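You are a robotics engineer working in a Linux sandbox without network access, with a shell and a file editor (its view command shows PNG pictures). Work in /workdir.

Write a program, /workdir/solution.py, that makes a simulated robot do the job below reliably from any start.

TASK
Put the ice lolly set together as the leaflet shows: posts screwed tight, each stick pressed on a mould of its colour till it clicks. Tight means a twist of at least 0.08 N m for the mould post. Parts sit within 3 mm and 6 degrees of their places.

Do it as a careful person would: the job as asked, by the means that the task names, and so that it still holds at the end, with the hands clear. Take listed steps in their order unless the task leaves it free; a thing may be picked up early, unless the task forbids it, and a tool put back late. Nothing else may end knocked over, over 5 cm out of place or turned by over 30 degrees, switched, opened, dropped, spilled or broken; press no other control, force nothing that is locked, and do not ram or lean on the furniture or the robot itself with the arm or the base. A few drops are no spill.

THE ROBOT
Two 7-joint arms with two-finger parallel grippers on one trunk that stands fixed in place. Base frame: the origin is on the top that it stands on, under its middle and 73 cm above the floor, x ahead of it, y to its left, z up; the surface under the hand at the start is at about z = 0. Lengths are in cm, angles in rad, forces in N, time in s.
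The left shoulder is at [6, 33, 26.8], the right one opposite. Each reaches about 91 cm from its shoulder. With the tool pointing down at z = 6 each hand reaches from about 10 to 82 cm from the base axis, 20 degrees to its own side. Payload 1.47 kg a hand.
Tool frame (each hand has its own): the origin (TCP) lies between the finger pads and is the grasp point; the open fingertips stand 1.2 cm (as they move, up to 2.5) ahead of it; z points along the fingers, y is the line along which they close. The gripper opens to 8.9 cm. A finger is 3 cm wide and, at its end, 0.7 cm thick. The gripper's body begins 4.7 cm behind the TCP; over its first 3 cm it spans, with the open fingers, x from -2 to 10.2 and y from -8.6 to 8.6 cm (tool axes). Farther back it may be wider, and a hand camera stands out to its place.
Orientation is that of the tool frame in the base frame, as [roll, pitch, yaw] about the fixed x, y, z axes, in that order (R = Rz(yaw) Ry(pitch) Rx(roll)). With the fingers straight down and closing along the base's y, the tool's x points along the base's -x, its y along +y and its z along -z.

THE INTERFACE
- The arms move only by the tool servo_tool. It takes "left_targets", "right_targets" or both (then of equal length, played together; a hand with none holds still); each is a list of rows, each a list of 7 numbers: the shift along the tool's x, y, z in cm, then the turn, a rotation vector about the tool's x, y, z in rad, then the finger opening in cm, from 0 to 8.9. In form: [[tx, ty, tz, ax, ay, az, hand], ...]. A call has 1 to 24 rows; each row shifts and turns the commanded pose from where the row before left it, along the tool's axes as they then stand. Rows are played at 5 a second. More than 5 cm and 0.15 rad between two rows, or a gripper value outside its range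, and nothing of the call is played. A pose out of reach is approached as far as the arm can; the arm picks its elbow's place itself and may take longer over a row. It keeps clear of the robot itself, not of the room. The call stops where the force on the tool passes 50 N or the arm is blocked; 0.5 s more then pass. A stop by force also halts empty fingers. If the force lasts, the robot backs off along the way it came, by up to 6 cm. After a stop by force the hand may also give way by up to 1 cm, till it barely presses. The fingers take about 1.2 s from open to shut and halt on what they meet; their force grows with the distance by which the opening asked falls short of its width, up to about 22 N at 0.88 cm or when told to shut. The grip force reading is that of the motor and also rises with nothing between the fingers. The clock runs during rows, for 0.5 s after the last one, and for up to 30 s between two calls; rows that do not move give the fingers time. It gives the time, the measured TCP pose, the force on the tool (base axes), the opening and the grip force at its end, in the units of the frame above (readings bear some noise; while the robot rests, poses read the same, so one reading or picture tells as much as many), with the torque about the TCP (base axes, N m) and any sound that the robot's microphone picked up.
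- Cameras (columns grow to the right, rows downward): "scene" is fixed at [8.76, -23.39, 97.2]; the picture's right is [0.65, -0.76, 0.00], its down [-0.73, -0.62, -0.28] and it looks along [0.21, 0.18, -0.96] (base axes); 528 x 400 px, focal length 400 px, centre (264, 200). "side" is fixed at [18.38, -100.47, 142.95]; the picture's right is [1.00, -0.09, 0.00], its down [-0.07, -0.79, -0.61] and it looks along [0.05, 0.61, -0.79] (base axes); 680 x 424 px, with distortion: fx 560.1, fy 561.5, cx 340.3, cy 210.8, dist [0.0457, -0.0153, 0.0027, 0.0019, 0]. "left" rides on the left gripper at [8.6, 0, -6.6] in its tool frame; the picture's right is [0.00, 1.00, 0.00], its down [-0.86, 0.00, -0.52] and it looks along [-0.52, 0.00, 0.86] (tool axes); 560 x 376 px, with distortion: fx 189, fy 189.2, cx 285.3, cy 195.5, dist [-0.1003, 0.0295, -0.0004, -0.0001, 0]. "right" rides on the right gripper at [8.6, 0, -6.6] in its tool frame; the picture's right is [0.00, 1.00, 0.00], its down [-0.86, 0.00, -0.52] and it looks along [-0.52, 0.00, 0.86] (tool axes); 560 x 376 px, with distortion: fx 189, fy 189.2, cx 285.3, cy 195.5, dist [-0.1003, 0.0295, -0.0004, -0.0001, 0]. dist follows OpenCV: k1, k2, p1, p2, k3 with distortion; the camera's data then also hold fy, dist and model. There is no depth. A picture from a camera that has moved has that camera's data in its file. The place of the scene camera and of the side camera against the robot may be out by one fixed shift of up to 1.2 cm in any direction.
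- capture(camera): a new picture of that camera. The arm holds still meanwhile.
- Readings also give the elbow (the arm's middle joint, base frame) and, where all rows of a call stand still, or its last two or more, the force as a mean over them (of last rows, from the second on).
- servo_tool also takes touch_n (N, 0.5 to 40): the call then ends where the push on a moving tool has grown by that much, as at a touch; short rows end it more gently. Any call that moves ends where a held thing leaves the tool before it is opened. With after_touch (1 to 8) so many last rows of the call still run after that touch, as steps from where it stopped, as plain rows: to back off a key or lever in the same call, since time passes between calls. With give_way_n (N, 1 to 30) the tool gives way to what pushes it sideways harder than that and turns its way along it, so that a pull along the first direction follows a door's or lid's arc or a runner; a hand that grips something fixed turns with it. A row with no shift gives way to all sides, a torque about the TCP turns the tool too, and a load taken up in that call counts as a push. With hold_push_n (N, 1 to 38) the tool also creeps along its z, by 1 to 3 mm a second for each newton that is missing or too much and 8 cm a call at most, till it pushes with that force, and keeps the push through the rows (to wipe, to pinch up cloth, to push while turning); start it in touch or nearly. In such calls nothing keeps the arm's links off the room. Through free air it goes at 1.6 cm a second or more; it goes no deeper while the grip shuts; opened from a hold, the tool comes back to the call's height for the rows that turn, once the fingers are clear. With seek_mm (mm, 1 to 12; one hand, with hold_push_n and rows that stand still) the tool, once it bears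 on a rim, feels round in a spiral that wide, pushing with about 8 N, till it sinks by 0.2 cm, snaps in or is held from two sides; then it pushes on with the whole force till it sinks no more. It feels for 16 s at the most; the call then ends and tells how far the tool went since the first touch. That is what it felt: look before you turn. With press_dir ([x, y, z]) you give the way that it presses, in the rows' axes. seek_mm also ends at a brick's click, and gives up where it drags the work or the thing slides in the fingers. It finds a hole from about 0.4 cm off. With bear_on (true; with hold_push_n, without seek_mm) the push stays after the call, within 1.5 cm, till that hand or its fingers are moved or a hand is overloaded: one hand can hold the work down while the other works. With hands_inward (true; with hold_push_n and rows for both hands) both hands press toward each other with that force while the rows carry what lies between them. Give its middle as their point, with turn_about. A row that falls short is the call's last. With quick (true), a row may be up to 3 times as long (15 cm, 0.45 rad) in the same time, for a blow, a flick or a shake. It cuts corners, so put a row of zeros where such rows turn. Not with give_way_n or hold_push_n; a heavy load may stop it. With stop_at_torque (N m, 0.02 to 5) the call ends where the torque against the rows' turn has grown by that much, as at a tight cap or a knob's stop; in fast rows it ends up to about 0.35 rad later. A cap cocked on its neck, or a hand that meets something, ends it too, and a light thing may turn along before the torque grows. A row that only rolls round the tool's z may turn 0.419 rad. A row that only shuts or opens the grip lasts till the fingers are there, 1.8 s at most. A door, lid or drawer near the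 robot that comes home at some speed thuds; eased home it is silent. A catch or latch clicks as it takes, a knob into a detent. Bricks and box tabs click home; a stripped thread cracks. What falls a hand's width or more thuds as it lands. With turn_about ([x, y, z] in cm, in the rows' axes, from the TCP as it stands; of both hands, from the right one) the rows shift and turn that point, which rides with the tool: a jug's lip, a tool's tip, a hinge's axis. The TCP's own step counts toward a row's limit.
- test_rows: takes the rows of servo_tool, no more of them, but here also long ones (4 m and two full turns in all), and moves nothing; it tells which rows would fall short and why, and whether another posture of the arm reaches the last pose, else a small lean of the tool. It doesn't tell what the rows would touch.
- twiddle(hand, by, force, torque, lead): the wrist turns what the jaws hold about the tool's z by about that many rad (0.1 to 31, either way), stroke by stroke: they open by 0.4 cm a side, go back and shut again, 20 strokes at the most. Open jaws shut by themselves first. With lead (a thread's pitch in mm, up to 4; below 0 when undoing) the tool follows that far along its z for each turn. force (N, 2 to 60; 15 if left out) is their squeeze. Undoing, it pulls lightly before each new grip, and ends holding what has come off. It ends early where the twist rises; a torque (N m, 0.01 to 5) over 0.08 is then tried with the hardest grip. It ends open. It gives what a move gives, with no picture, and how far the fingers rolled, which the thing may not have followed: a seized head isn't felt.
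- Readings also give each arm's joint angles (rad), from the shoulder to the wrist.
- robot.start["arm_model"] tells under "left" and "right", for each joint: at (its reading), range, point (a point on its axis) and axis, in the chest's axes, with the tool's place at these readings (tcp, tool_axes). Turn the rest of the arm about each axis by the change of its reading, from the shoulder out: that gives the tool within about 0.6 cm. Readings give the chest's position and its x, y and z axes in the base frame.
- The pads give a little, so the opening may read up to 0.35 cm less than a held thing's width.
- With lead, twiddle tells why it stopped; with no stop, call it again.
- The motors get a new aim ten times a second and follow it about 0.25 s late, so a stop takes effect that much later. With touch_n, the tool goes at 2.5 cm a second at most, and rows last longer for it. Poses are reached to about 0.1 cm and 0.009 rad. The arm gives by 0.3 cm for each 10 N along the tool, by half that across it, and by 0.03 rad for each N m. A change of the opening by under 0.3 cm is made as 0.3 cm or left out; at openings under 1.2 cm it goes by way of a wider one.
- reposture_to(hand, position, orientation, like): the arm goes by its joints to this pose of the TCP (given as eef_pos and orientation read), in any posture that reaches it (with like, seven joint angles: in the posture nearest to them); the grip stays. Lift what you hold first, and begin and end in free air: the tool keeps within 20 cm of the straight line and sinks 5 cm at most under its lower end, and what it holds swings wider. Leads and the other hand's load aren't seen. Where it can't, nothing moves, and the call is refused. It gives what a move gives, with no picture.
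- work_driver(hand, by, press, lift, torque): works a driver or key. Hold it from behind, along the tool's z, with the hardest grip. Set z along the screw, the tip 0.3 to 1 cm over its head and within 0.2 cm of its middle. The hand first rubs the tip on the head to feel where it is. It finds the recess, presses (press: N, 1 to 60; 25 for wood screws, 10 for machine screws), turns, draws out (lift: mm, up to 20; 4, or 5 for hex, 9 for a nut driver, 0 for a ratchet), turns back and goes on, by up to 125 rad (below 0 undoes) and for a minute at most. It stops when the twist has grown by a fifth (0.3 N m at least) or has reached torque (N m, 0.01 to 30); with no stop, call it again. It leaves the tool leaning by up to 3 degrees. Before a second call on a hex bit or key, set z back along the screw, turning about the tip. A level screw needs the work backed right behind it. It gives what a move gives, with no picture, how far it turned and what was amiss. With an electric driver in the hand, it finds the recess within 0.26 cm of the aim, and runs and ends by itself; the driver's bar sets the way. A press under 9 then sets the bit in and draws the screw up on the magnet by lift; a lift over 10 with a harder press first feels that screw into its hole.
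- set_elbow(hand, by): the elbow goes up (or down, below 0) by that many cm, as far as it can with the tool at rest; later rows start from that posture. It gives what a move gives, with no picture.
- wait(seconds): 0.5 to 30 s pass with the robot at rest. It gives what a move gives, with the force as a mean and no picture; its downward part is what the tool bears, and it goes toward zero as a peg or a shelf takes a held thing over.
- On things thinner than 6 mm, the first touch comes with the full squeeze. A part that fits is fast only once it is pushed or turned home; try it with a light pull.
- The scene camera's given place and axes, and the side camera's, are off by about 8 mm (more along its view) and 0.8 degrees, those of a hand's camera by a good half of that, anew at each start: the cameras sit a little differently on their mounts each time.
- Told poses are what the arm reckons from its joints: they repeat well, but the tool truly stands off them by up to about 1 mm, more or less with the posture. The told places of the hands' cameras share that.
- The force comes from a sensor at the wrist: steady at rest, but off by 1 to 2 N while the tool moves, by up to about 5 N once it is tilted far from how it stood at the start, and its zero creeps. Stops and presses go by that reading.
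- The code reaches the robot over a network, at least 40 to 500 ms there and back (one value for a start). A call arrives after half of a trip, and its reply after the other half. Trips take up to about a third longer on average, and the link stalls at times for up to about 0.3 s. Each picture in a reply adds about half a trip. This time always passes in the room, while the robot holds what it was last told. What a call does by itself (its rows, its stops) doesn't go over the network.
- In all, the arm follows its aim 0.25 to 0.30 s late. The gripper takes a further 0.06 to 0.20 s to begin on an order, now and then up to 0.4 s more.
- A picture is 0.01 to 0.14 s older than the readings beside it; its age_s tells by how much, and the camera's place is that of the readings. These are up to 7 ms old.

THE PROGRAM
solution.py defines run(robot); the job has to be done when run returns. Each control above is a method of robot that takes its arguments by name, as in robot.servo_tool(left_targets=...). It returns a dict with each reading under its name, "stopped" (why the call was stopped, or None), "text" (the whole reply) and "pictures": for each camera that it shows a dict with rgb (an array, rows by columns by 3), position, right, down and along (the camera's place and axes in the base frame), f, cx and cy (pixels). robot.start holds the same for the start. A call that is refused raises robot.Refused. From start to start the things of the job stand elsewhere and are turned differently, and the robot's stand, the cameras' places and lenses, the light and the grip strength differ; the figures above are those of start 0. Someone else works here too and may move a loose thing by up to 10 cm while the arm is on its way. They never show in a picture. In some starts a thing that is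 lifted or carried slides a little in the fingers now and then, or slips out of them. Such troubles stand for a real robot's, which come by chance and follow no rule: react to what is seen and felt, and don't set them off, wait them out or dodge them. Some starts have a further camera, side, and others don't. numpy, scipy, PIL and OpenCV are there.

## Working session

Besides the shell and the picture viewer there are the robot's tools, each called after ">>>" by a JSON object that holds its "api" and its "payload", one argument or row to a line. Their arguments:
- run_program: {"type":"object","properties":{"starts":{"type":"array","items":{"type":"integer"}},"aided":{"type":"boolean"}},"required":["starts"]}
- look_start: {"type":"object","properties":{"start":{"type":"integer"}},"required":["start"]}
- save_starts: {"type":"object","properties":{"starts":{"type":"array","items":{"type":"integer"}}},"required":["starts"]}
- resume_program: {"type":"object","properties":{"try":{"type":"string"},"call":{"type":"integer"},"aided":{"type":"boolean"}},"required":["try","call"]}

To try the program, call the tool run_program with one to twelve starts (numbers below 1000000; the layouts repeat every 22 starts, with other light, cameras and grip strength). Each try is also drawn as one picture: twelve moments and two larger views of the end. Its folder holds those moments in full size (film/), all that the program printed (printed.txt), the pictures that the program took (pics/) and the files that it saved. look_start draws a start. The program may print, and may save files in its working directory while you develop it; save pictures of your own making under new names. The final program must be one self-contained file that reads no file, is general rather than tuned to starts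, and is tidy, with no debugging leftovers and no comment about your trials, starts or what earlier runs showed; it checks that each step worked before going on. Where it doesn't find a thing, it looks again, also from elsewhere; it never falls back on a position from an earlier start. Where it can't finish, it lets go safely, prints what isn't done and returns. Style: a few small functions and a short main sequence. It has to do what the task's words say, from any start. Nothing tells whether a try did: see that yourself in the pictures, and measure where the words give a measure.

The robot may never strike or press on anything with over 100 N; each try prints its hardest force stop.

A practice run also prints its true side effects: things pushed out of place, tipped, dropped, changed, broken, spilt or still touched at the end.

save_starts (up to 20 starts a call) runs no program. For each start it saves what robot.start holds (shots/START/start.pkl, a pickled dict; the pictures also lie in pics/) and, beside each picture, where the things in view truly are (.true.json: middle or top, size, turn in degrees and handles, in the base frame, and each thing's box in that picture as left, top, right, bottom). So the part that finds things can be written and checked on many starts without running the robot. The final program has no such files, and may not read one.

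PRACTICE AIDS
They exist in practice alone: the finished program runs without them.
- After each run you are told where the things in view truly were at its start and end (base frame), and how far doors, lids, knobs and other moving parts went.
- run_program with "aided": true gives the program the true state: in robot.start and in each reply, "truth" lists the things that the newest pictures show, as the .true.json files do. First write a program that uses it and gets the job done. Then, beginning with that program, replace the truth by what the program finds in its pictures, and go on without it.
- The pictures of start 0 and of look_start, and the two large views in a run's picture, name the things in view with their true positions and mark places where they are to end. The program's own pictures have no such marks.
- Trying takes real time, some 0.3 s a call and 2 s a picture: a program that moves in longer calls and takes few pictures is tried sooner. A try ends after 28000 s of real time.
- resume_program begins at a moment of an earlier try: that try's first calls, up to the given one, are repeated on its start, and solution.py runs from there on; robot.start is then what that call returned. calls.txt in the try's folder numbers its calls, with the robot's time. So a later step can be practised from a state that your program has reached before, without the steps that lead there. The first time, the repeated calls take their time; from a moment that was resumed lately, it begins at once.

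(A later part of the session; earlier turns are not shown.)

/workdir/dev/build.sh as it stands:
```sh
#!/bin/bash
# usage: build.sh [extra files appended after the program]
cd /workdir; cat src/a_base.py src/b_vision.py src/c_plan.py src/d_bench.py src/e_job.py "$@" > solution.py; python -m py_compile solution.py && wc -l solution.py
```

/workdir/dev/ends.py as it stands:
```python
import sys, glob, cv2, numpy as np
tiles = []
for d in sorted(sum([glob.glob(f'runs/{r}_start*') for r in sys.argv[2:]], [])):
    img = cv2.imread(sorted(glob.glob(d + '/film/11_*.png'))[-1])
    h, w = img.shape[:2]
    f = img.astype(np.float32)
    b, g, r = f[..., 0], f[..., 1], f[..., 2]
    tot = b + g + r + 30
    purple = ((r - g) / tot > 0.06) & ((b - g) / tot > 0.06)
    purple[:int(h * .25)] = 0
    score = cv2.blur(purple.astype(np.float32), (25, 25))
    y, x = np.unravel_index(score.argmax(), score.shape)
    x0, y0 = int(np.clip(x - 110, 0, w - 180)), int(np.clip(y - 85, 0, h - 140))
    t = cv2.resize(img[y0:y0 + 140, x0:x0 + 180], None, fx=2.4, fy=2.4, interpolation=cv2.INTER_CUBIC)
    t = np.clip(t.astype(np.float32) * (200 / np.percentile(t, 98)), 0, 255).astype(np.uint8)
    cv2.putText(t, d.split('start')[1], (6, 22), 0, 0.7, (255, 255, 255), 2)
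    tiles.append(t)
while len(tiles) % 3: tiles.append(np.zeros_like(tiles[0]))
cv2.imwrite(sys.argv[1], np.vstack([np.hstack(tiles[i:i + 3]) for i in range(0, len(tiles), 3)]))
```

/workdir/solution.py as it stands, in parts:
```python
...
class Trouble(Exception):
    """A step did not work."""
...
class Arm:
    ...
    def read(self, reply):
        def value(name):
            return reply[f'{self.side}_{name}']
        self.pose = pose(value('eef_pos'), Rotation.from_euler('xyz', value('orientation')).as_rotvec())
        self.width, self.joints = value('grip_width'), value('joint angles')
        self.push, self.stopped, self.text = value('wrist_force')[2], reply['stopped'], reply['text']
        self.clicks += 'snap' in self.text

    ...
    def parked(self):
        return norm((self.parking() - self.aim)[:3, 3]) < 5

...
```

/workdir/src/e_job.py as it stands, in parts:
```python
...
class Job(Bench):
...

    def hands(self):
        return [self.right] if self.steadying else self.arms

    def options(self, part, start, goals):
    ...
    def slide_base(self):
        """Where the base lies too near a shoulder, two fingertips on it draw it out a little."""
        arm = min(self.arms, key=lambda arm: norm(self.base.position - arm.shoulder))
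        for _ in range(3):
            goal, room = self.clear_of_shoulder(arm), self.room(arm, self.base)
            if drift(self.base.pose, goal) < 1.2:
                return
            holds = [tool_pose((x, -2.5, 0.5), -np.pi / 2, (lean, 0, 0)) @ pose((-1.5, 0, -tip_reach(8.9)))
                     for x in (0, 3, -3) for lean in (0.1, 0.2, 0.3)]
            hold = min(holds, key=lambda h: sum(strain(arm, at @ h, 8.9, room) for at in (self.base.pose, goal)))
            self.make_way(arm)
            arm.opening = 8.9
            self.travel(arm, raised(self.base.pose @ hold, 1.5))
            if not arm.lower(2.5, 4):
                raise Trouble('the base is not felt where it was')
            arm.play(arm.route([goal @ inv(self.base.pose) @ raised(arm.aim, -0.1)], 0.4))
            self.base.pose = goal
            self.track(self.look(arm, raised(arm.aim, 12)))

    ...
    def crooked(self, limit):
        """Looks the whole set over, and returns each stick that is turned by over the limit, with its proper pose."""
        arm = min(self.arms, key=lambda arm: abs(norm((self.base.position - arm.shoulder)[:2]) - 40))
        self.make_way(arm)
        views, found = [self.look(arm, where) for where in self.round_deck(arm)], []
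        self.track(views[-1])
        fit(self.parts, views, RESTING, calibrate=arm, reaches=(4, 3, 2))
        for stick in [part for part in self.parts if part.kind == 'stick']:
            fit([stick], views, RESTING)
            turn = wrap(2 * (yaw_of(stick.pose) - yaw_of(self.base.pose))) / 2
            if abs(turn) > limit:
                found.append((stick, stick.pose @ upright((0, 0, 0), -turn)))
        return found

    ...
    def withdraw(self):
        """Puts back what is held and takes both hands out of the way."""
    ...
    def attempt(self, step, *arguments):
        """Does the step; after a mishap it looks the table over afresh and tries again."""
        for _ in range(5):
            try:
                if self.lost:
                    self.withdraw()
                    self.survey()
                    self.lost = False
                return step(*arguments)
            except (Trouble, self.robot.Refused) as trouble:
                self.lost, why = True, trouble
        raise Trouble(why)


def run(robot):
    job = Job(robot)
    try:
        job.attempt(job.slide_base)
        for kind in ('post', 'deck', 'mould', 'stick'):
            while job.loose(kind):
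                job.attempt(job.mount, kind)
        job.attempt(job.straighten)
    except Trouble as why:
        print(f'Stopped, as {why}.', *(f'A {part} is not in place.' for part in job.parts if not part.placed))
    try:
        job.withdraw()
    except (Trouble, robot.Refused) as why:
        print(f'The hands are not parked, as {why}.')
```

```bash
cd /workdir && dev/build.sh && cat dev/shim.py && cat dev/basepath.py && cat dev/sum.sh
```

```text
1277 solution.py


# ==== development shim
import pickle, time, traceback
NAMES={'base':'mould base','deck':'mould deck','post':'mould post','mould':'lolly mould','stick':'lolly stick'}
HALF={'base':.95,'deck':.2,'post':3.7,'mould':4.2,'stick':5.1}
DEV={'calls':0,'n':0,'t':0,'truth':None,'job':None}
def log(*a):
    with open('log.txt','a') as f: print(*[np.round(x,2).tolist() if isinstance(x,(np.ndarray,float)) else x for x in a],file=f)
def patch(owner,name):
    def deco(f):
        old=getattr(owner,name) if owner else globals()[name]
        new=lambda *a,**k:f(old,*a,**k)
        setattr(owner,name,new) if owner else globals().__setitem__(name,new)
    return deco
def err(part):
    ts=[t for t in DEV['truth'] or [] if t['name']==NAMES[part.kind]]
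    if not ts or part.pose is None:return ''
    mid=apply(part.pose,(0,0,HALF[part.kind]));t=min(ts,key=lambda t:norm(mid-t['centre']))
    e=np.r_[mid-t['centre'],0 if part.kind=='post' else np.degrees(wrap(2*(yaw_of(part.pose)-np.radians(t['yaw'])))/2),t['tilt']]
    return ('BIG ' if norm(e[:3])>.25 or abs(e[3])>2.5 else 'e ')+str(np.round(e,2).tolist())
class Proxy:
    def __init__(s,r):s._r=r
    def __getattr__(s,n):
        f=getattr(s._r,n)
        if n in('start','Refused') or not callable(f):return f
        def g(*a,**k):
            try:r=f(*a,**k)
            except s._r.Refused as e:
                log('   REFUSED',n,str(e)[:150]);raise
            DEV['t']=r.get('t',DEV['t']);DEV['calls']+=1
            if n=='capture':DEV['truth']=r.get('truth')
            if n=='test_rows':
                if 'fall short' in r['text']:log('   TEST',r['text'][:160].replace('\n',' '))
            else:
                for l in r['text'].split('\n'):
                    if 'heard' in l:log('   HEARD',r['t'],l)
                if n in('set_elbow','reposture_to'):log('   ',n,k['hand'],r[k['hand']+'_joint angles'])
                if 'out of reach' in r['text'] or r['stopped'] and not any(w in r['text'] for w in('was asked','amount asked','it sank')):log('   STOP',r['t'],n,r['stopped'] or 'reach')
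            return r
        return g
@patch(Trouble,'__init__')
def _(old,s,*a):
    log('   TROUBLE',DEV['t'],*a,[f.name for f in traceback.extract_stack()[:-2] if f.name not in('_','<lambda>')][-4:]);Exception.__init__(s,*a)
@patch(Bench,'look')
def _(old,s,arm,where=None):
    v=old(s,arm,where);tag=[f.name for f in traceback.extract_stack() if f.name not in('_','<lambda>','<listcomp>')][-1]
    pickle.dump(dict(pic=v.picture,side=arm.side,tool=arm.pose,width=arm.width,mount=arm.mount,white=arm.white,truth=DEV['truth'],tag=tag,
        parts=[(p.kind,p.colour,p.pose,p.placed,p.rack) for p in s.parts],hands=s.other(arm).balls() if s.steadying else None,
        index=s.parts.index(DEV['part']) if DEV.get('part') else None),open(f"{DEV['n']:03d}_{tag}.pkl",'wb'));DEV['n']+=1
    return v
@patch(Bench,'survey')
def _(old,s):
    t=time.process_time();old(s);log('survey',DEV['t'],'cpu',time.process_time()-t,'pic',DEV['n'])
    for p in s.parts:
        if (not p.placed or p is s.base) and (not s.pending or p.kind==s.pending[0].kind):log('     ',str(p),p.middle,round(np.degrees(yaw_of(p.pose))),'' if p.stands else 'LIES')
@patch(None,'fit')
def _(old,parts,views,*a,**k):
    b=parts[0].pose;q=old(parts,views,*a,**k);tag=[f.name for f in traceback.extract_stack() if f.name not in('_','<lambda>')][-1]
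    if tag in('approach','regard','calibrate') or tag=='track' and k['reaches'][0]==3:log('   fit',tag,DEV['n']-1,'q',float(q),'d',float(drift(b,parts[0].pose)),err(parts[0]))
    return q
@patch(Job,'mount')
def _(old,s,kind):
    log('t',DEV['t'],kind,'call',DEV['calls'])
    keep=lambda o:{k:v for k,v in o.__dict__.items() if k not in('robot','arms','left','right','sights') and not callable(v)}
    P=lambda p:None if p is None else s.parts.index(p)
    st=keep(s);st['parts']=[dict(p.__dict__) for p in s.parts];st['pending']=s.pending and (P(s.pending[0]),s.pending[1])
    for k in('furniture','neighbour'):st[k]=[tuple(b) for b in st[k]]
    del st['base'],st['deck']
    pickle.dump((st,[keep(a)|{'load':None} for a in s.arms]),open(f"state_{DEV['calls']}.pkl",'wb'))
    return old(s,kind)
@patch(Job,'plan')
def _(old,s,part,goals):
    DEV['part']=part;r=old(s,part,goals)
    if not r:log('  NOPLAN',str(part),part.position,len(goals));return r
    if not any(f.name=='approach' for f in traceback.extract_stack()):return r
    arm,pick,width,goal=r
    log('  plan',str(part),arm.side,width,arm.polar(pick),arm.polar(goal@inv(part.pose)@pick));return r
@patch(Job,'relay')
def _(old,s,part):
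    log('  RELAY',str(part),part.middle,np.array(s.clearings(part))[:,:2]);old(s,part);log('   set down',part.middle,part.stands)
@patch(Job,'roll_out')
def _(old,s,part):
    log('  DRAW',str(part),part.middle);old(s,part)
@patch(Job,'take')
def _(old,s,*a):
    r=old(s,*a);DEV['seat']=r[1];log('   gripped',r[0].width);return r
def peek(arm):
    if not globals().get('PEEK'):return ''
    tr=arm.robot.capture(camera=arm.side)['truth'];j=DEV['job'];part=j.pending[0];mid=apply(arm.pose@arm.held,(0,0,HALF[part.kind]))
    t=min([t for t in tr if t['name']==NAMES[part.kind]],key=lambda t:norm(mid-t['centre']));b=[t for t in tr if t['name']=='mould base'][0]
    return f"| true-est {np.round(t['centre']-mid,1).tolist()} tilt {t['tilt']} base {b['centre']} {b['yaw']} {b['tilt']}"
@patch(Job,'finish')
def _(old,s,*a):
    old(s,*a);DEV['done']=DEV.get('done',0)+1
    if DEV['done']==globals().get('ONLY'):raise Done
class Done(Exception):pass
@patch(Arm,'lower')
def _(old,s,d,t,*a):
    r=old(s,d,t,*a)
    if s.held is not None and s.opening==0 and s.width>.3 and 'seat' in DEV:log('   lower',float(d),r,DEV['job'].offset(s,DEV['seat']),s.push,peek(s))
    return r
@patch(Arm,'seek')
def _(old,s,w):
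    old(s,w);log('   SEEK',DEV['t'],DEV['job'].offset(s,DEV['seat']),(s.stopped or '')[30:70],peek(s))
@patch(Job,'screw')
def _(old,s,arm,post):
    old(s,arm,post);log('   screwed',float(s.turned))
@patch(Job,'press')
def _(old,s,arm,stick,seat):
    old(s,arm,stick,seat);log('   pressed',s.offset(arm,seat),arm.push)
@patch(Job,'steady')
def _(old,s):
    old(s);log('   steady',s.left.polar(s.left.pose),s.left.push,s.left.joints)
@patch(Job,'__init__')
def _(old,s,robot):
    old(s,robot);DEV['job']=s
    if 'STATE' in globals():
        import base64
        st,arms=pickle.loads(base64.b64decode(STATE))
        for p,d in zip(s.parts,st.pop('parts')):p.__dict__.update(d)
        for k in('furniture','neighbour'):st[k]=[Box(*b) for b in st[k]]
        if 'leaflet_foot' not in st:del st['furniture'][0];st['leaflet_foot']=st['centre']*[1,1,0]+[7.5,0,0]
        st['pending']=st['pending'] and (s.parts[st['pending'][0]],st['pending'][1])
        s.__dict__.update(st);s.lost=bool(globals().get('LOST'));s.slide_base=lambda:None
        for a,d in zip(s.arms,arms):a.__dict__.update(d)
@patch(None,'run')
def _(old,robot):
    try:old(Proxy(robot))
    except Done:pass
    except Exception:
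        log(traceback.format_exc());raise
    log('END',DEV['t'],'cpu',time.process_time(),[str(p) for p in DEV['job'].parts if not p.placed])
@patch(Job,'clear_of_shoulder')
def _(old,s,arm):
    g=old(s,arm);log('  SLIDE',s.base.position,float(np.degrees(yaw_of(s.base.pose))),'->',g[:2,3],float(np.degrees(yaw_of(g))));return g

@patch(Bench,'find_set')
def _(old,s,views):
    r=old(s,views)
    if len(views)==2:log('   DOUBT',DEV['n'],err(s.base))
    return r

# forced drops, for practice: DROPS = {kind: how many}
@patch(Bench,'travel')
def _(old,s,arm,goal):
    left=globals().get('DROPS',{})
    if arm.load and 'line_up' in [f.name for f in traceback.extract_stack()] and norm((goal-arm.aim)[:2,3])>6 and left.get(arm.load.kind) and id(arm.load) not in DEV.setdefault('dropped',[]):
        left[arm.load.kind]-=1;DEV['dropped'].append(id(arm.load))
        share=np.random.default_rng(int(abs(arm.pose[0,3])*1000)+globals().get('SEED',0)).uniform(.1,1)
        def move(*stops,**k):
            del arm.move
            way=arm.route(stops);n=max(2,int(share*len(way)));arm.play(way[:n-1])
            rows=arm.rows((way[n-1:]+way[-1:]*3)[:3])
            for r in rows:r[6]=arm.width+(1.1 if arm.load.kind=='deck' else 2.5)
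            arm.read(s.robot.servo_tool(**{arm.side+'_targets':rows}));arm.aim=arm.pose;log('   DROP',str(arm.load),float(share),arm.pose[:3,3])
            s.robot.wait(seconds=1.5);arm.grip(0);raise Trouble('not dropped')
        arm.move=move
    old(s,arm,goal)

@patch(Job,'roll_out')
def _(old,s,p):
    DEV['rolls']=DEV.get('rolls',0)+1
    if DEV['rolls']>6:raise Done
    old(s,p)

@patch(Job,'crooked')
def _(old,s,limit):
    r=old(s,limit)
    tr=DEV['truth'];b=[t for t in tr if t['name']=='mould base'][0];out=[]
    for p in s.parts:
        if p.kind=='stick':
            rel=lambda name:(min([t for t in tr if t['name']==name],key=lambda t:norm(p.position[:2]-t['centre'][:2]))['yaw']-b['yaw']+90)%180-90
            out.append(f"{np.degrees(wrap(2*(yaw_of(p.pose)-yaw_of(s.base.pose)))/2):+.1f}({rel('lolly stick'):+.0f},{rel('lolly mould'):+.0f})")
    log('  CROOKED',len(r),*out);return r

# TWIST = [rad, ...]: each stick is twisted by that much after its click
@patch(Job,'press')
def _(old,s,arm,stick,seat):
    old(s,arm,stick,seat)
    if globals().get('TWIST'):arm.play([arm.pose@pose(turn=(0,0,TWIST.pop(0)))]*3)
import sys,glob,pickle,numpy as np
for d in sorted(glob.glob(f'/workdir/runs/{sys.argv[1]}_*')):
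    last=None;out=[];first=None
    for f in sorted(glob.glob(d+'/[0-9]*.pkl')):
        r=pickle.load(open(f,'rb'));b=[t for t in r['truth'] or [] if t['name']=='mould base']
        if not b:continue
        p=np.array([*b[0]['centre'][:2],b[0]['yaw']]);first=p if first is None else first
        if last is None or np.hypot(*(p-last)[:2])>.25 or abs(p[2]-last[2])>1.5:out.append(f"{f.split('/')[-1][1:-4]} {p[0]},{p[1]},{p[2]:.0f}");last=p
    print(d[-12:],'moved %.1f turned %.0f'%(np.hypot(*(p-first)[:2]),p[2]-first[2]),' | '.join(out) if len(sys.argv)>2 else '')
#!/bin/bash
# short digest of a run's logs
for d in $(ls -d /workdir/runs/$1_* | sort -V); do echo "== $(basename $d) seeks $(grep -c SEEK $d/log.txt) tests $(grep -c TEST $d/log.txt) snaps $(grep -c 'HEARD.*snap' $d/log.txt) big $(grep -v calibrate $d/log.txt | grep -c BIG) screwed $(grep screwed $d/log.txt | awk '{print $2}' | paste -sd,) $(grep END $d/log.txt | cut -c1-70)"
grep -E "TROUBLE|DOUBT|REFUSED|STOP|HEARD|Error|LIES" $d/log.txt | grep -v -e "set_elbow reach" -e "heard: snap" | cut -c1-170 | head -${2:-8}; done
```

```bash
cd /workdir && cp -r src old/src_074 && python - <<'EOF'
import re
p='src/e_job.py'; s=open(p).read()
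a='''        arm = min(self.arms, key=lambda arm: norm(self.base.position - arm.shoulder))
'''
assert s.count(a)==1; s=s.replace(a,'''        arm = self.nearer_arm()
''')
a='''        arm = min(self.arms, key=lambda arm: abs(norm((self.base.position - arm.shoulder)[:2]) - 40))
'''
assert s.count(a)==1; s=s.replace(a,'''        arm = self.nearer_arm()
''')
a='''    def hands(self):
        return [self.right] if self.steadying else self.arms
'''
assert s.count(a)==1; s=s.replace(a,a+'''
    def nearer_arm(self):
        return min(self.arms, key=lambda arm: norm(self.base.position - arm.shoulder))
''')
a='''    try:
        job.withdraw()
    except (Trouble, robot.Refused) as why:
        print(f'The hands are not parked, as {why}.')
'''
assert s.count(a)==1; s=s.replace(a,'''    job.retire()
''')
a='''        raise Trouble(why)

'''
assert s.count(a)==1; s=s.replace(a,a+'''    def retire(self):
        """Ends the work with both hands empty and parked."""
        for _ in range(3):
            try:
                return self.withdraw()
            except (Trouble, self.robot.Refused) as trouble:
                why = trouble
        print(f'The hands are not parked, as {why}.')

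''')
open(p,'w').write(s)
EOF
dev/build.sh && diff old/solution_074.py solution.py; md5sum solution.py; cp solution.py old/solution_077.py
```

```text
1286 solution.py
885a886,888
>     def nearer_arm(self):
>         return min(self.arms, key=lambda arm: norm(self.base.position - arm.shoulder))
> 
1063c1066
<         arm = min(self.arms, key=lambda arm: norm(self.base.position - arm.shoulder))
---
>         arm = self.nearer_arm()
1214c1217
<         arm = min(self.arms, key=lambda arm: abs(norm((self.base.position - arm.shoulder)[:2]) - 40))
---
>         arm = self.nearer_arm()
1262a1266,1274
>     def retire(self):
>         """Ends the work with both hands empty and parked."""
>         for _ in range(3):
>             try:
>                 return self.withdraw()
>             except (Trouble, self.robot.Refused) as trouble:
>                 why = trouble
>         print(f'The hands are not parked, as {why}.')
> 
1274,1277c1286
<     try:
<         job.withdraw()
<     except (Trouble, robot.Refused) as why:
<         print(f'The hands are not parked, as {why}.')
---
>     job.retire()
783198c8a7f8b583b6921cea23c72b0e  solution.py
```

>>> {"api": "run_program", "payload": {
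  "starts": [251,235,236,237,238,239],
  "aided": false
}}

```text
start 251: the program ran to its end; ended at 673 s after 438 calls; force stops 0; side effects: none; picture: runs/077_start251/film.png
truly, at the start (base frame, cm): mould base middle [24.8, -11.9, 1.0], turned -80.0 degrees; mould deck middle [42.7, -9.1, 2.2], turned -87.0 degrees; lolly mould middle [16.3, 6.7, 4.8], turned -68.0 degrees; lolly mould middle [18.5, 17.3, 4.8], turned -68.0 degrees; lolly mould middle [12.9, 15.0, 4.8], turned -68.0 degrees; lolly mould middle [27.4, 11.2, 4.8], turned -68.0 degrees; lolly mould middle [24.0, 19.5, 4.8], turned -68.0 degrees; lolly mould middle [21.9, 8.9, 4.8], turned -68.0 degrees; mould post middle [44.5, 8.4, 3.7], turned 93.0 degrees; mould post middle [41.3, -23.5, 3.7], turned 84.0 degrees; lolly stick middle [39.3, -33.8, 5.9], turned -86.0 degrees; lolly stick middle [34.0, -43.2, 5.9], turned -86.0 degrees; lolly stick middle [40.0, -42.7, 5.9], turned -86.0 degrees; lolly stick middle [27.4, -34.6, 5.9], turned -86.0 degrees; lolly stick middle [28.0, -43.6, 5.9], turned -86.0 degrees; lolly stick middle [33.3, -34.2, 5.9], turned -86.0 degrees
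truly, at the end (base frame, cm): mould base middle [25.1, -12.2, 1.0], turned -77.0 degrees; mould deck middle [25.1, -12.2, 7.2], turned -77.0 degrees; lolly mould middle [21.3, -7.3, 5.6], turned -76.0 degrees; lolly mould middle [26.4, -6.2, 5.6], turned -77.0 degrees; lolly mould middle [27.6, -11.6, 5.6], turned -78.0 degrees; lolly mould middle [22.6, -12.8, 5.6], turned -77.0 degrees; lolly mould middle [29.0, -17.0, 5.6], turned -78.0 degrees; lolly mould middle [24.0, -18.3, 5.6], turned -76.0 degrees; mould post middle [22.8, -2.5, 4.5], turned 80.0 degrees; mould post middle [27.4, -21.8, 4.5], turned 102.0 degrees; lolly stick middle [21.3, -7.2, 9.3], turned -77.0 degrees; lolly stick middle [26.4, -6.1, 9.3], turned -77.0 degrees; lolly stick middle [22.6, -12.7, 9.3], turned -77.0 degrees; lolly stick middle [27.6, -11.4, 9.3], turned -77.0 degrees; lolly stick middle [29.0, -17.0, 9.3], turned -78.0 degrees; lolly stick middle [24.0, -18.3, 9.3], turned -76.0 degrees

start 235: the program ran to its end; ended at 731 s after 448 calls; force stops 0; side effects: none; picture: runs/077_start235/film.png
truly, at the start (base frame, cm): mould base middle [27.5, -11.6, 1.0], turned -83.0 degrees; mould deck middle [42.6, -10.6, 2.2], turned -93.0 degrees; lolly mould middle [14.7, 16.5, 4.8], turned -126.0 degrees; lolly mould middle [24.8, 20.2, 4.8], turned -126.0 degrees; lolly mould middle [20.0, 23.8, 4.8], turned -126.0 degrees; lolly mould middle [24.4, 9.4, 4.8], turned -126.0 degrees; lolly mould middle [29.7, 16.7, 4.8], turned -126.0 degrees; lolly mould middle [19.5, 13.0, 4.8], turned -126.0 degrees; mould post middle [36.8, 15.3, 3.7], turned 105.0 degrees; mould post middle [47.4, -25.1, 3.7], turned 108.0 degrees; lolly stick middle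 [32.8, -33.3, 5.9], turned -99.0 degrees; lolly stick middle [25.5, -41.3, 5.9], turned -99.0 degrees; lolly stick middle [31.4, -42.2, 5.9], turned -99.0 degrees; lolly stick middle [21.0, -31.5, 5.9], turned -99.0 degrees; lolly stick middle [19.6, -40.4, 5.9], turned -99.0 degrees; lolly stick middle [26.9, -32.4, 5.9], turned -99.0 degrees
truly, at the end (base frame, cm): mould base middle [27.0, -12.2, 1.0], turned -79.0 degrees; mould deck middle [27.0, -12.2, 7.2], turned -79.0 degrees; lolly mould middle [28.5, -6.1, 5.6], turned -78.0 degrees; lolly mould middle [23.4, -7.2, 5.6], turned -79.0 degrees; lolly mould middle [29.6, -11.7, 5.6], turned -78.0 degrees; lolly mould middle [24.4, -12.7, 5.6], turned -79.0 degrees; lolly mould middle [25.5, -18.3, 5.6], turned -81.0 degrees; lolly mould middle [30.7, -17.1, 5.6], turned -79.0 degrees; mould post middle [25.1, -2.5, 4.5], turned 92.0 degrees; mould post middle [28.9, -21.9, 4.5], turned 106.0 degrees; lolly stick middle [23.4, -7.1, 9.3], turned -79.0 degrees; lolly stick middle [28.5, -6.1, 9.3], turned -78.0 degrees; lolly stick middle [24.4, -12.8, 9.3], turned -79.0 degrees; lolly stick middle [29.6, -11.6, 9.3], turned -80.0 degrees; lolly stick middle [30.7, -17.2, 9.3], turned -79.0 degrees; lolly stick middle [25.5, -18.3, 9.3], turned -81.0 degrees

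start 236: the program ran to its end; ended at 837 s after 443 calls; force stops 0; side effects: none; picture: runs/077_start236/film.png
truly, at the start (base frame, cm): mould base middle [21.8, -10.2, 1.0], turned -82.0 degrees; mould deck middle [38.3, -9.5, 2.2], turned -94.0 degrees; lolly mould middle [13.7, 11.6, 4.8], turned -87.0 degrees; lolly mould middle [19.2, 20.9, 4.8], turned -87.0 degrees; lolly mould middle [13.2, 20.5, 4.8], turned -87.0 degrees; lolly mould middle [25.7, 12.2, 4.8], turned -87.0 degrees; lolly mould middle [25.2, 21.2, 4.8], turned -87.0 degrees; lolly mould middle [19.7, 11.9, 4.8], turned -87.0 degrees; mould post middle [46.4, 8.7, 3.7], turned 109.0 degrees; mould post middle [43.2, -32.5, 3.7], turned 94.0 degrees; lolly stick middle [30.3, -29.1, 5.9], turned -77.0 degrees; lolly stick middle [26.4, -39.2, 5.9], turned -77.0 degrees; lolly stick middle [32.2, -37.9, 5.9], turned -77.0 degrees; lolly stick middle [18.6, -31.7, 5.9], turned -77.0 degrees; lolly stick middle [20.5, -40.5, 5.9], turned -77.0 degrees; lolly stick middle [24.4, -30.4, 5.9], turned -77.0 degrees
truly, at the end (base frame, cm): mould base middle [23.9, -10.4, 1.0], turned -79.0 degrees; mould deck middle [23.9, -10.5, 7.2], turned -78.0 degrees; lolly mould middle [20.2, -5.5, 5.6], turned -77.0 degrees; lolly mould middle [25.2, -4.5, 5.6], turned -77.0 degrees; lolly mould middle [26.4, -10.0, 5.6], turned -77.0 degrees; lolly mould middle [21.3, -10.9, 5.6], turned -78.0 degrees; lolly mould middle [27.5, -15.5, 5.6], turned -78.0 degrees; lolly mould middle [22.4, -16.5, 5.6], turned -77.0 degrees; mould post middle [21.9, -0.7, 4.5], turned 123.0 degrees; mould post middle [25.8, -20.1, 4.5], turned 108.0 degrees; lolly stick middle [20.2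, -5.5, 9.3], turned -79.0 degrees; lolly stick middle [25.2, -4.4, 9.3], turned -79.0 degrees; lolly stick middle [21.3, -10.8, 9.3], turned -78.0 degrees; lolly stick middle [26.4, -9.9, 9.3], turned -76.0 degrees; lolly stick middle [27.5, -15.6, 9.3], turned -79.0 degrees; lolly stick middle [22.4, -16.5, 9.3], turned -78.0 degrees

start 237: the program ran to its end; ended at 823 s after 486 calls; force stops 0; side effects: none; picture: runs/077_start237/film.png
truly, at the start (base frame, cm): mould base middle [24.6, 2.4, 1.0], turned -124.0 degrees; mould deck middle [43.8, 0.1, 2.2], turned -85.0 degrees; lolly mould middle [15.3, 24.3, 4.8], turned -105.0 degrees; lolly mould middle [23.4, 31.4, 4.8], turned -105.0 degrees; lolly mould middle [17.6, 32.9, 4.8], turned -105.0 degrees; lolly mould middle [26.8, 21.1, 4.8], turned -105.0 degrees; lolly mould middle [29.2, 29.8, 4.8], turned -105.0 degrees; lolly mould middle [21.0, 22.7, 4.8], turned -105.0 degrees; mould post middle [39.5, 20.1, 3.7], turned 106.0 degrees; mould post middle [42.9, -20.7, 3.7], turned 77.0 degrees; lolly stick middle [30.0, -25.8, 5.9], turned -97.0 degrees; lolly stick middle [22.9, -34.0, 5.9], turned -97.0 degrees; lolly stick middle [28.9, -34.7, 5.9], turned -97.0 degrees; lolly stick middle [18.1, -24.3, 5.9], turned -97.0 degrees; lolly stick middle [17.0, -33.2, 5.9], turned -97.0 degrees; lolly stick middle [24.1, -25.0, 5.9], turned -97.0 degrees
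truly, at the end (base frame, cm): mould base middle [25.7, 2.6, 1.0], turned -117.0 degrees; mould deck middle [25.7, 2.7, 7.2], turned -117.0 degrees; lolly mould middle [26.1, 8.9, 5.6], turned -117.0 degrees; lolly mould middle [30.6, 6.5, 5.6], turned -117.0 degrees; lolly mould middle [28.1, 1.5, 5.6], turned -117.0 degrees; lolly mould middle [23.4, 3.9, 5.6], turned -117.0 degrees; lolly mould middle [20.9, -1.1, 5.6], turned -117.0 degrees; lolly mould middle [25.5, -3.6, 5.6], turned -117.0 degrees; mould post middle [30.2, 11.5, 4.5], turned 102.0 degrees; mould post middle [21.2, -6.2, 4.5], turned 110.0 degrees; lolly stick middle [30.6, 6.5, 9.3], turned -117.0 degrees; lolly stick middle [26.2, 9.0, 9.3], turned 63.0 degrees; lolly stick middle [28.1, 1.5, 9.3], turned -117.0 degrees; lolly stick middle [23.5, 4.0, 9.3], turned 63.0 degrees; lolly stick middle [25.5, -3.6, 9.3], turned -116.0 degrees; lolly stick middle [21.0, -1.0, 9.3], turned -117.0 degrees

start 238: the program ran to its end; ended at 716 s after 440 calls; force stops 0; side effects: none; picture: runs/077_start238/film.png
truly, at the start (base frame, cm): mould base middle [24.5, -12.7, 1.0], turned -85.0 degrees; mould deck middle [41.0, -12.7, 2.2], turned -88.0 degrees; lolly mould middle [13.2, 6.2, 4.8], turned -88.0 degrees; lolly mould middle [19.0, 15.4, 4.8], turned -88.0 degrees; lolly mould middle [13.0, 15.2, 4.8], turned -88.0 degrees; lolly mould middle [25.2, 6.6, 4.8], turned -88.0 degrees; lolly mould middle [25.0, 15.6, 4.8], turned -88.0 degrees; lolly mould middle [19.2, 6.4, 4.8], turned -88.0 degrees; mould post middle [41.5, 2.6, 3.7], turned 72.0 degrees; mould post middle [47.4, -27.9, 3.7], turned 113.0 degrees; lolly stick middle [33.1, -33.9, 5.9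], turned -99.0 degrees; lolly stick middle [25.7, -41.8, 5.9], turned -99.0 degrees; lolly stick middle [31.6, -42.8, 5.9], turned -99.0 degrees; lolly stick middle [21.2, -32.0, 5.9], turned -99.0 degrees; lolly stick middle [19.8, -40.8, 5.9], turned -99.0 degrees; lolly stick middle [27.1, -32.9, 5.9], turned -99.0 degrees
truly, at the end (base frame, cm): mould base middle [24.9, -13.1, 1.0], turned -79.0 degrees; mould deck middle [24.9, -13.2, 7.2], turned -79.0 degrees; lolly mould middle [21.3, -8.3, 5.6], turned -80.0 degrees; lolly mould middle [26.5, -7.3, 5.6], turned -79.0 degrees; lolly mould middle [27.3, -12.8, 5.6], turned -79.0 degrees; lolly mould middle [22.3, -13.8, 5.6], turned -79.0 degrees; lolly mould middle [28.4, -18.2, 5.6], turned -80.0 degrees; lolly mould middle [23.3, -19.2, 5.6], turned -79.0 degrees; mould post middle [23.0, -3.4, 4.5], turned 69.0 degrees; mould post middle [26.7, -22.9, 4.5], turned 154.0 degrees; lolly stick middle [21.3, -8.2, 9.3], turned -79.0 degrees; lolly stick middle [26.4, -7.2, 9.3], turned -79.0 degrees; lolly stick middle [22.3, -13.8, 9.3], turned -80.0 degrees; lolly stick middle [27.3, -12.7, 9.3], turned -79.0 degrees; lolly stick middle [28.4, -18.3, 9.3], turned -80.0 degrees; lolly stick middle [23.3, -19.3, 9.3], turned -80.0 degrees

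start 239: the program ran to its end; ended at 662 s after 455 calls; force stops 0; side effects: none; picture: runs/077_start239/film.png
truly, at the start (base frame, cm): mould base middle [24.3, -0.8, 1.0], turned -90.0 degrees; mould deck middle [40.7, -1.0, 2.2], turned -81.0 degrees; lolly mould middle [21.2, 19.9, 4.8], turned -102.0 degrees; lolly mould middle [29.0, 27.4, 4.8], turned -102.0 degrees; lolly mould middle [23.1, 28.6, 4.8], turned -102.0 degrees; lolly mould middle [32.9, 17.3, 4.8], turned -102.0 degrees; lolly mould middle [34.9, 26.1, 4.8], turned -102.0 degrees; lolly mould middle [27.1, 18.6, 4.8], turned -102.0 degrees; mould post middle [44.7, 21.1, 3.7], turned 108.0 degrees; mould post middle [38.3, -16.4, 3.7], turned 84.0 degrees; lolly stick middle [30.9, -23.3, 5.9], turned -66.0 degrees; lolly stick middle [29.0, -33.9, 5.9], turned -66.0 degrees; lolly stick middle [34.5, -31.5, 5.9], turned -66.0 degrees; lolly stick middle [19.9, -28.1, 5.9], turned -66.0 degrees; lolly stick middle [23.5, -36.3, 5.9], turned -66.0 degrees; lolly stick middle [25.4, -25.7, 5.9], turned -66.0 degrees
truly, at the end (base frame, cm): mould base middle [25.3, -1.0, 1.0], turned -83.0 degrees; mould deck middle [25.3, -1.0, 7.2], turned -83.0 degrees; lolly mould middle [27.2, 4.8, 5.6], turned -81.0 degrees; lolly mould middle [22.0, 4.1, 5.6], turned -83.0 degrees; lolly mould middle [27.9, -0.8, 5.6], turned -83.0 degrees; lolly mould middle [22.8, -1.4, 5.6], turned -83.0 degrees; lolly mould middle [23.4, -7.0, 5.6], turned -83.0 degrees; lolly mould middle [28.5, -6.4, 5.6], turned -85.0 degrees; mould post middle [24.1, 8.9, 4.5], turned 98.0 degrees; mould post middle [26.6, -10.8, 4.5], turned 87.0 degrees; lolly stick middle [22.0,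 4.2, 9.3], turned -83.0 degrees; lolly stick middle [27.2, 4.9, 9.3], turned -83.0 degrees; lolly stick middle [22.8, -1.3, 9.3], turned -83.0 degrees; lolly stick middle [27.9, -0.7, 9.3], turned -83.0 degrees; lolly stick middle [28.5, -6.3, 9.3], turned -85.0 degrees; lolly stick middle [23.4, -7.0, 9.3], turned -82.0 degrees
```

```bash
cd /workdir && cat runs/077*/printed.txt | wc -c && python dev/ends.py dev/ends_077.png 077 && cat > dev/measure.py <<'EOF'
"""stdin rows: start | base x y yaw | deck | 6 moulds | 2 posts (x y) | 6 sticks -> worst offset (mm) and turn (deg)"""
import sys, numpy as np
for line in sys.stdin:
    if not line.strip(): continue
    name, base, deck, moulds, posts, sticks = line.split('|')
    num = lambda s, n: np.array(s.split(), float).reshape(-1, n)
    bx, by, byaw = num(base, 3)[0]; c, s = np.cos(np.radians(byaw)), np.sin(np.radians(byaw))
    slots = [(x, y) for x in (5.6, 0, -5.6) for y in (2.6, -2.6)]; out = []
    for kind, rows, places in (('deck', num(deck, 3), [(0, 0)]), ('moulds', num(moulds, 3), slots), ('posts', num(posts, 2), [(9.9, 0), (-9.9, 0)]), ('sticks', num(sticks, 3), slots)):
        local = (rows[:, :2] - (bx, by)) @ np.array([[c, -s], [s, c]])
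        d = np.linalg.norm(local[:, None] - np.array(places)[None], axis=2)
        assert len(set(d.argmin(1))) == len(places) == len(rows)
        turn = abs((rows[:, 2] - byaw + 90) % 180 - 90).max() if rows.shape[1] == 3 else 0
        out.append(f'{kind} {10 * d.min(1).max():.1f}mm/{turn:.0f}deg')
    print(name, *out)
EOF
python dev/measure.py <<'EOF'
251|25.1 -12.2 -77|25.1 -12.2 -77|21.3 -7.3 -76 26.4 -6.2 -77 27.6 -11.6 -78 22.6 -12.8 -77 29.0 -17.0 -78 24.0 -18.3 -76|22.8 -2.5 27.4 -21.8|21.3 -7.2 -77 26.4 -6.1 -77 22.6 -12.7 -77 27.6 -11.4 -77 29.0 -17.0 -78 24.0 -18.3 -76
235|27.0 -12.2 -79|27.0 -12.2 -79|28.5 -6.1 -78 23.4 -7.2 -79 29.6 -11.7 -78 24.4 -12.7 -79 25.5 -18.3 -81 30.7 -17.1 -79|25.1 -2.5 28.9 -21.9|23.4 -7.1 -79 28.5 -6.1 -78 24.4 -12.8 -79 29.6 -11.6 -80 30.7 -17.2 -79 25.5 -18.3 -81
236|23.9 -10.4 -79|23.9 -10.5 -78|20.2 -5.5 -77 25.2 -4.5 -77 26.4 -10.0 -77 21.3 -10.9 -78 27.5 -15.5 -78 22.4 -16.5 -77|21.9 -0.7 25.8 -20.1|20.2 -5.5 -79 25.2 -4.4 -79 21.3 -10.8 -78 26.4 -9.9 -76 27.5 -15.6 -79 22.4 -16.5 -78
237|25.7 2.6 -117|25.7 2.7 -117|26.1 8.9 -117 30.6 6.5 -117 28.1 1.5 -117 23.4 3.9 -117 20.9 -1.1 -117 25.5 -3.6 -117|30.2 11.5 21.2 -6.2|30.6 6.5 -117 26.2 9.0 63 28.1 1.5 -117 23.5 4.0 63 25.5 -3.6 -116 21.0 -1.0 -117
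238|24.9 -13.1 -79|24.9 -13.2 -79|21.3 -8.3 -80 26.5 -7.3 -79 27.3 -12.8 -79 22.3 -13.8 -79 28.4 -18.2 -80 23.3 -19.2 -79|23.0 -3.4 26.7 -22.9|21.3 -8.2 -79 26.4 -7.2 -79 22.3 -13.8 -80 27.3 -12.7 -79 28.4 -18.3 -80 23.3 -19.3 -80
239|25.3 -1.0 -83|25.3 -1.0 -83|27.2 4.8 -81 22.0 4.1 -83 27.9 -0.8 -83 22.8 -1.4 -83 23.4 -7.0 -83 28.5 -6.4 -85|24.1 8.9 26.6 -10.8|22.0 4.2 -83 27.2 4.9 -83 22.8 -1.3 -83 27.9 -0.7 -83 28.5 -6.3 -85 23.4 -7.0 -82
EOF
```

```text
0
251 deck 0.0mm/0deg moulds 1.8mm/1deg posts 0.9mm/0deg sticks 2.2mm/1deg
235 deck 0.0mm/0deg moulds 1.3mm/2deg posts 0.2mm/0deg sticks 1.1mm/2deg
236 deck 1.0mm/1deg moulds 2.1mm/2deg posts 1.1mm/0deg sticks 2.0mm/3deg
237 deck 1.0mm/0deg moulds 2.2mm/0deg posts 0.8mm/0deg sticks 3.6mm/1deg
238 deck 1.0mm/0deg moulds 2.5mm/1deg posts 1.2mm/0deg sticks 2.4mm/1deg
239 deck 0.0mm/0deg moulds 1.7mm/2deg posts 1.0mm/0deg sticks 1.2mm/2deg
```

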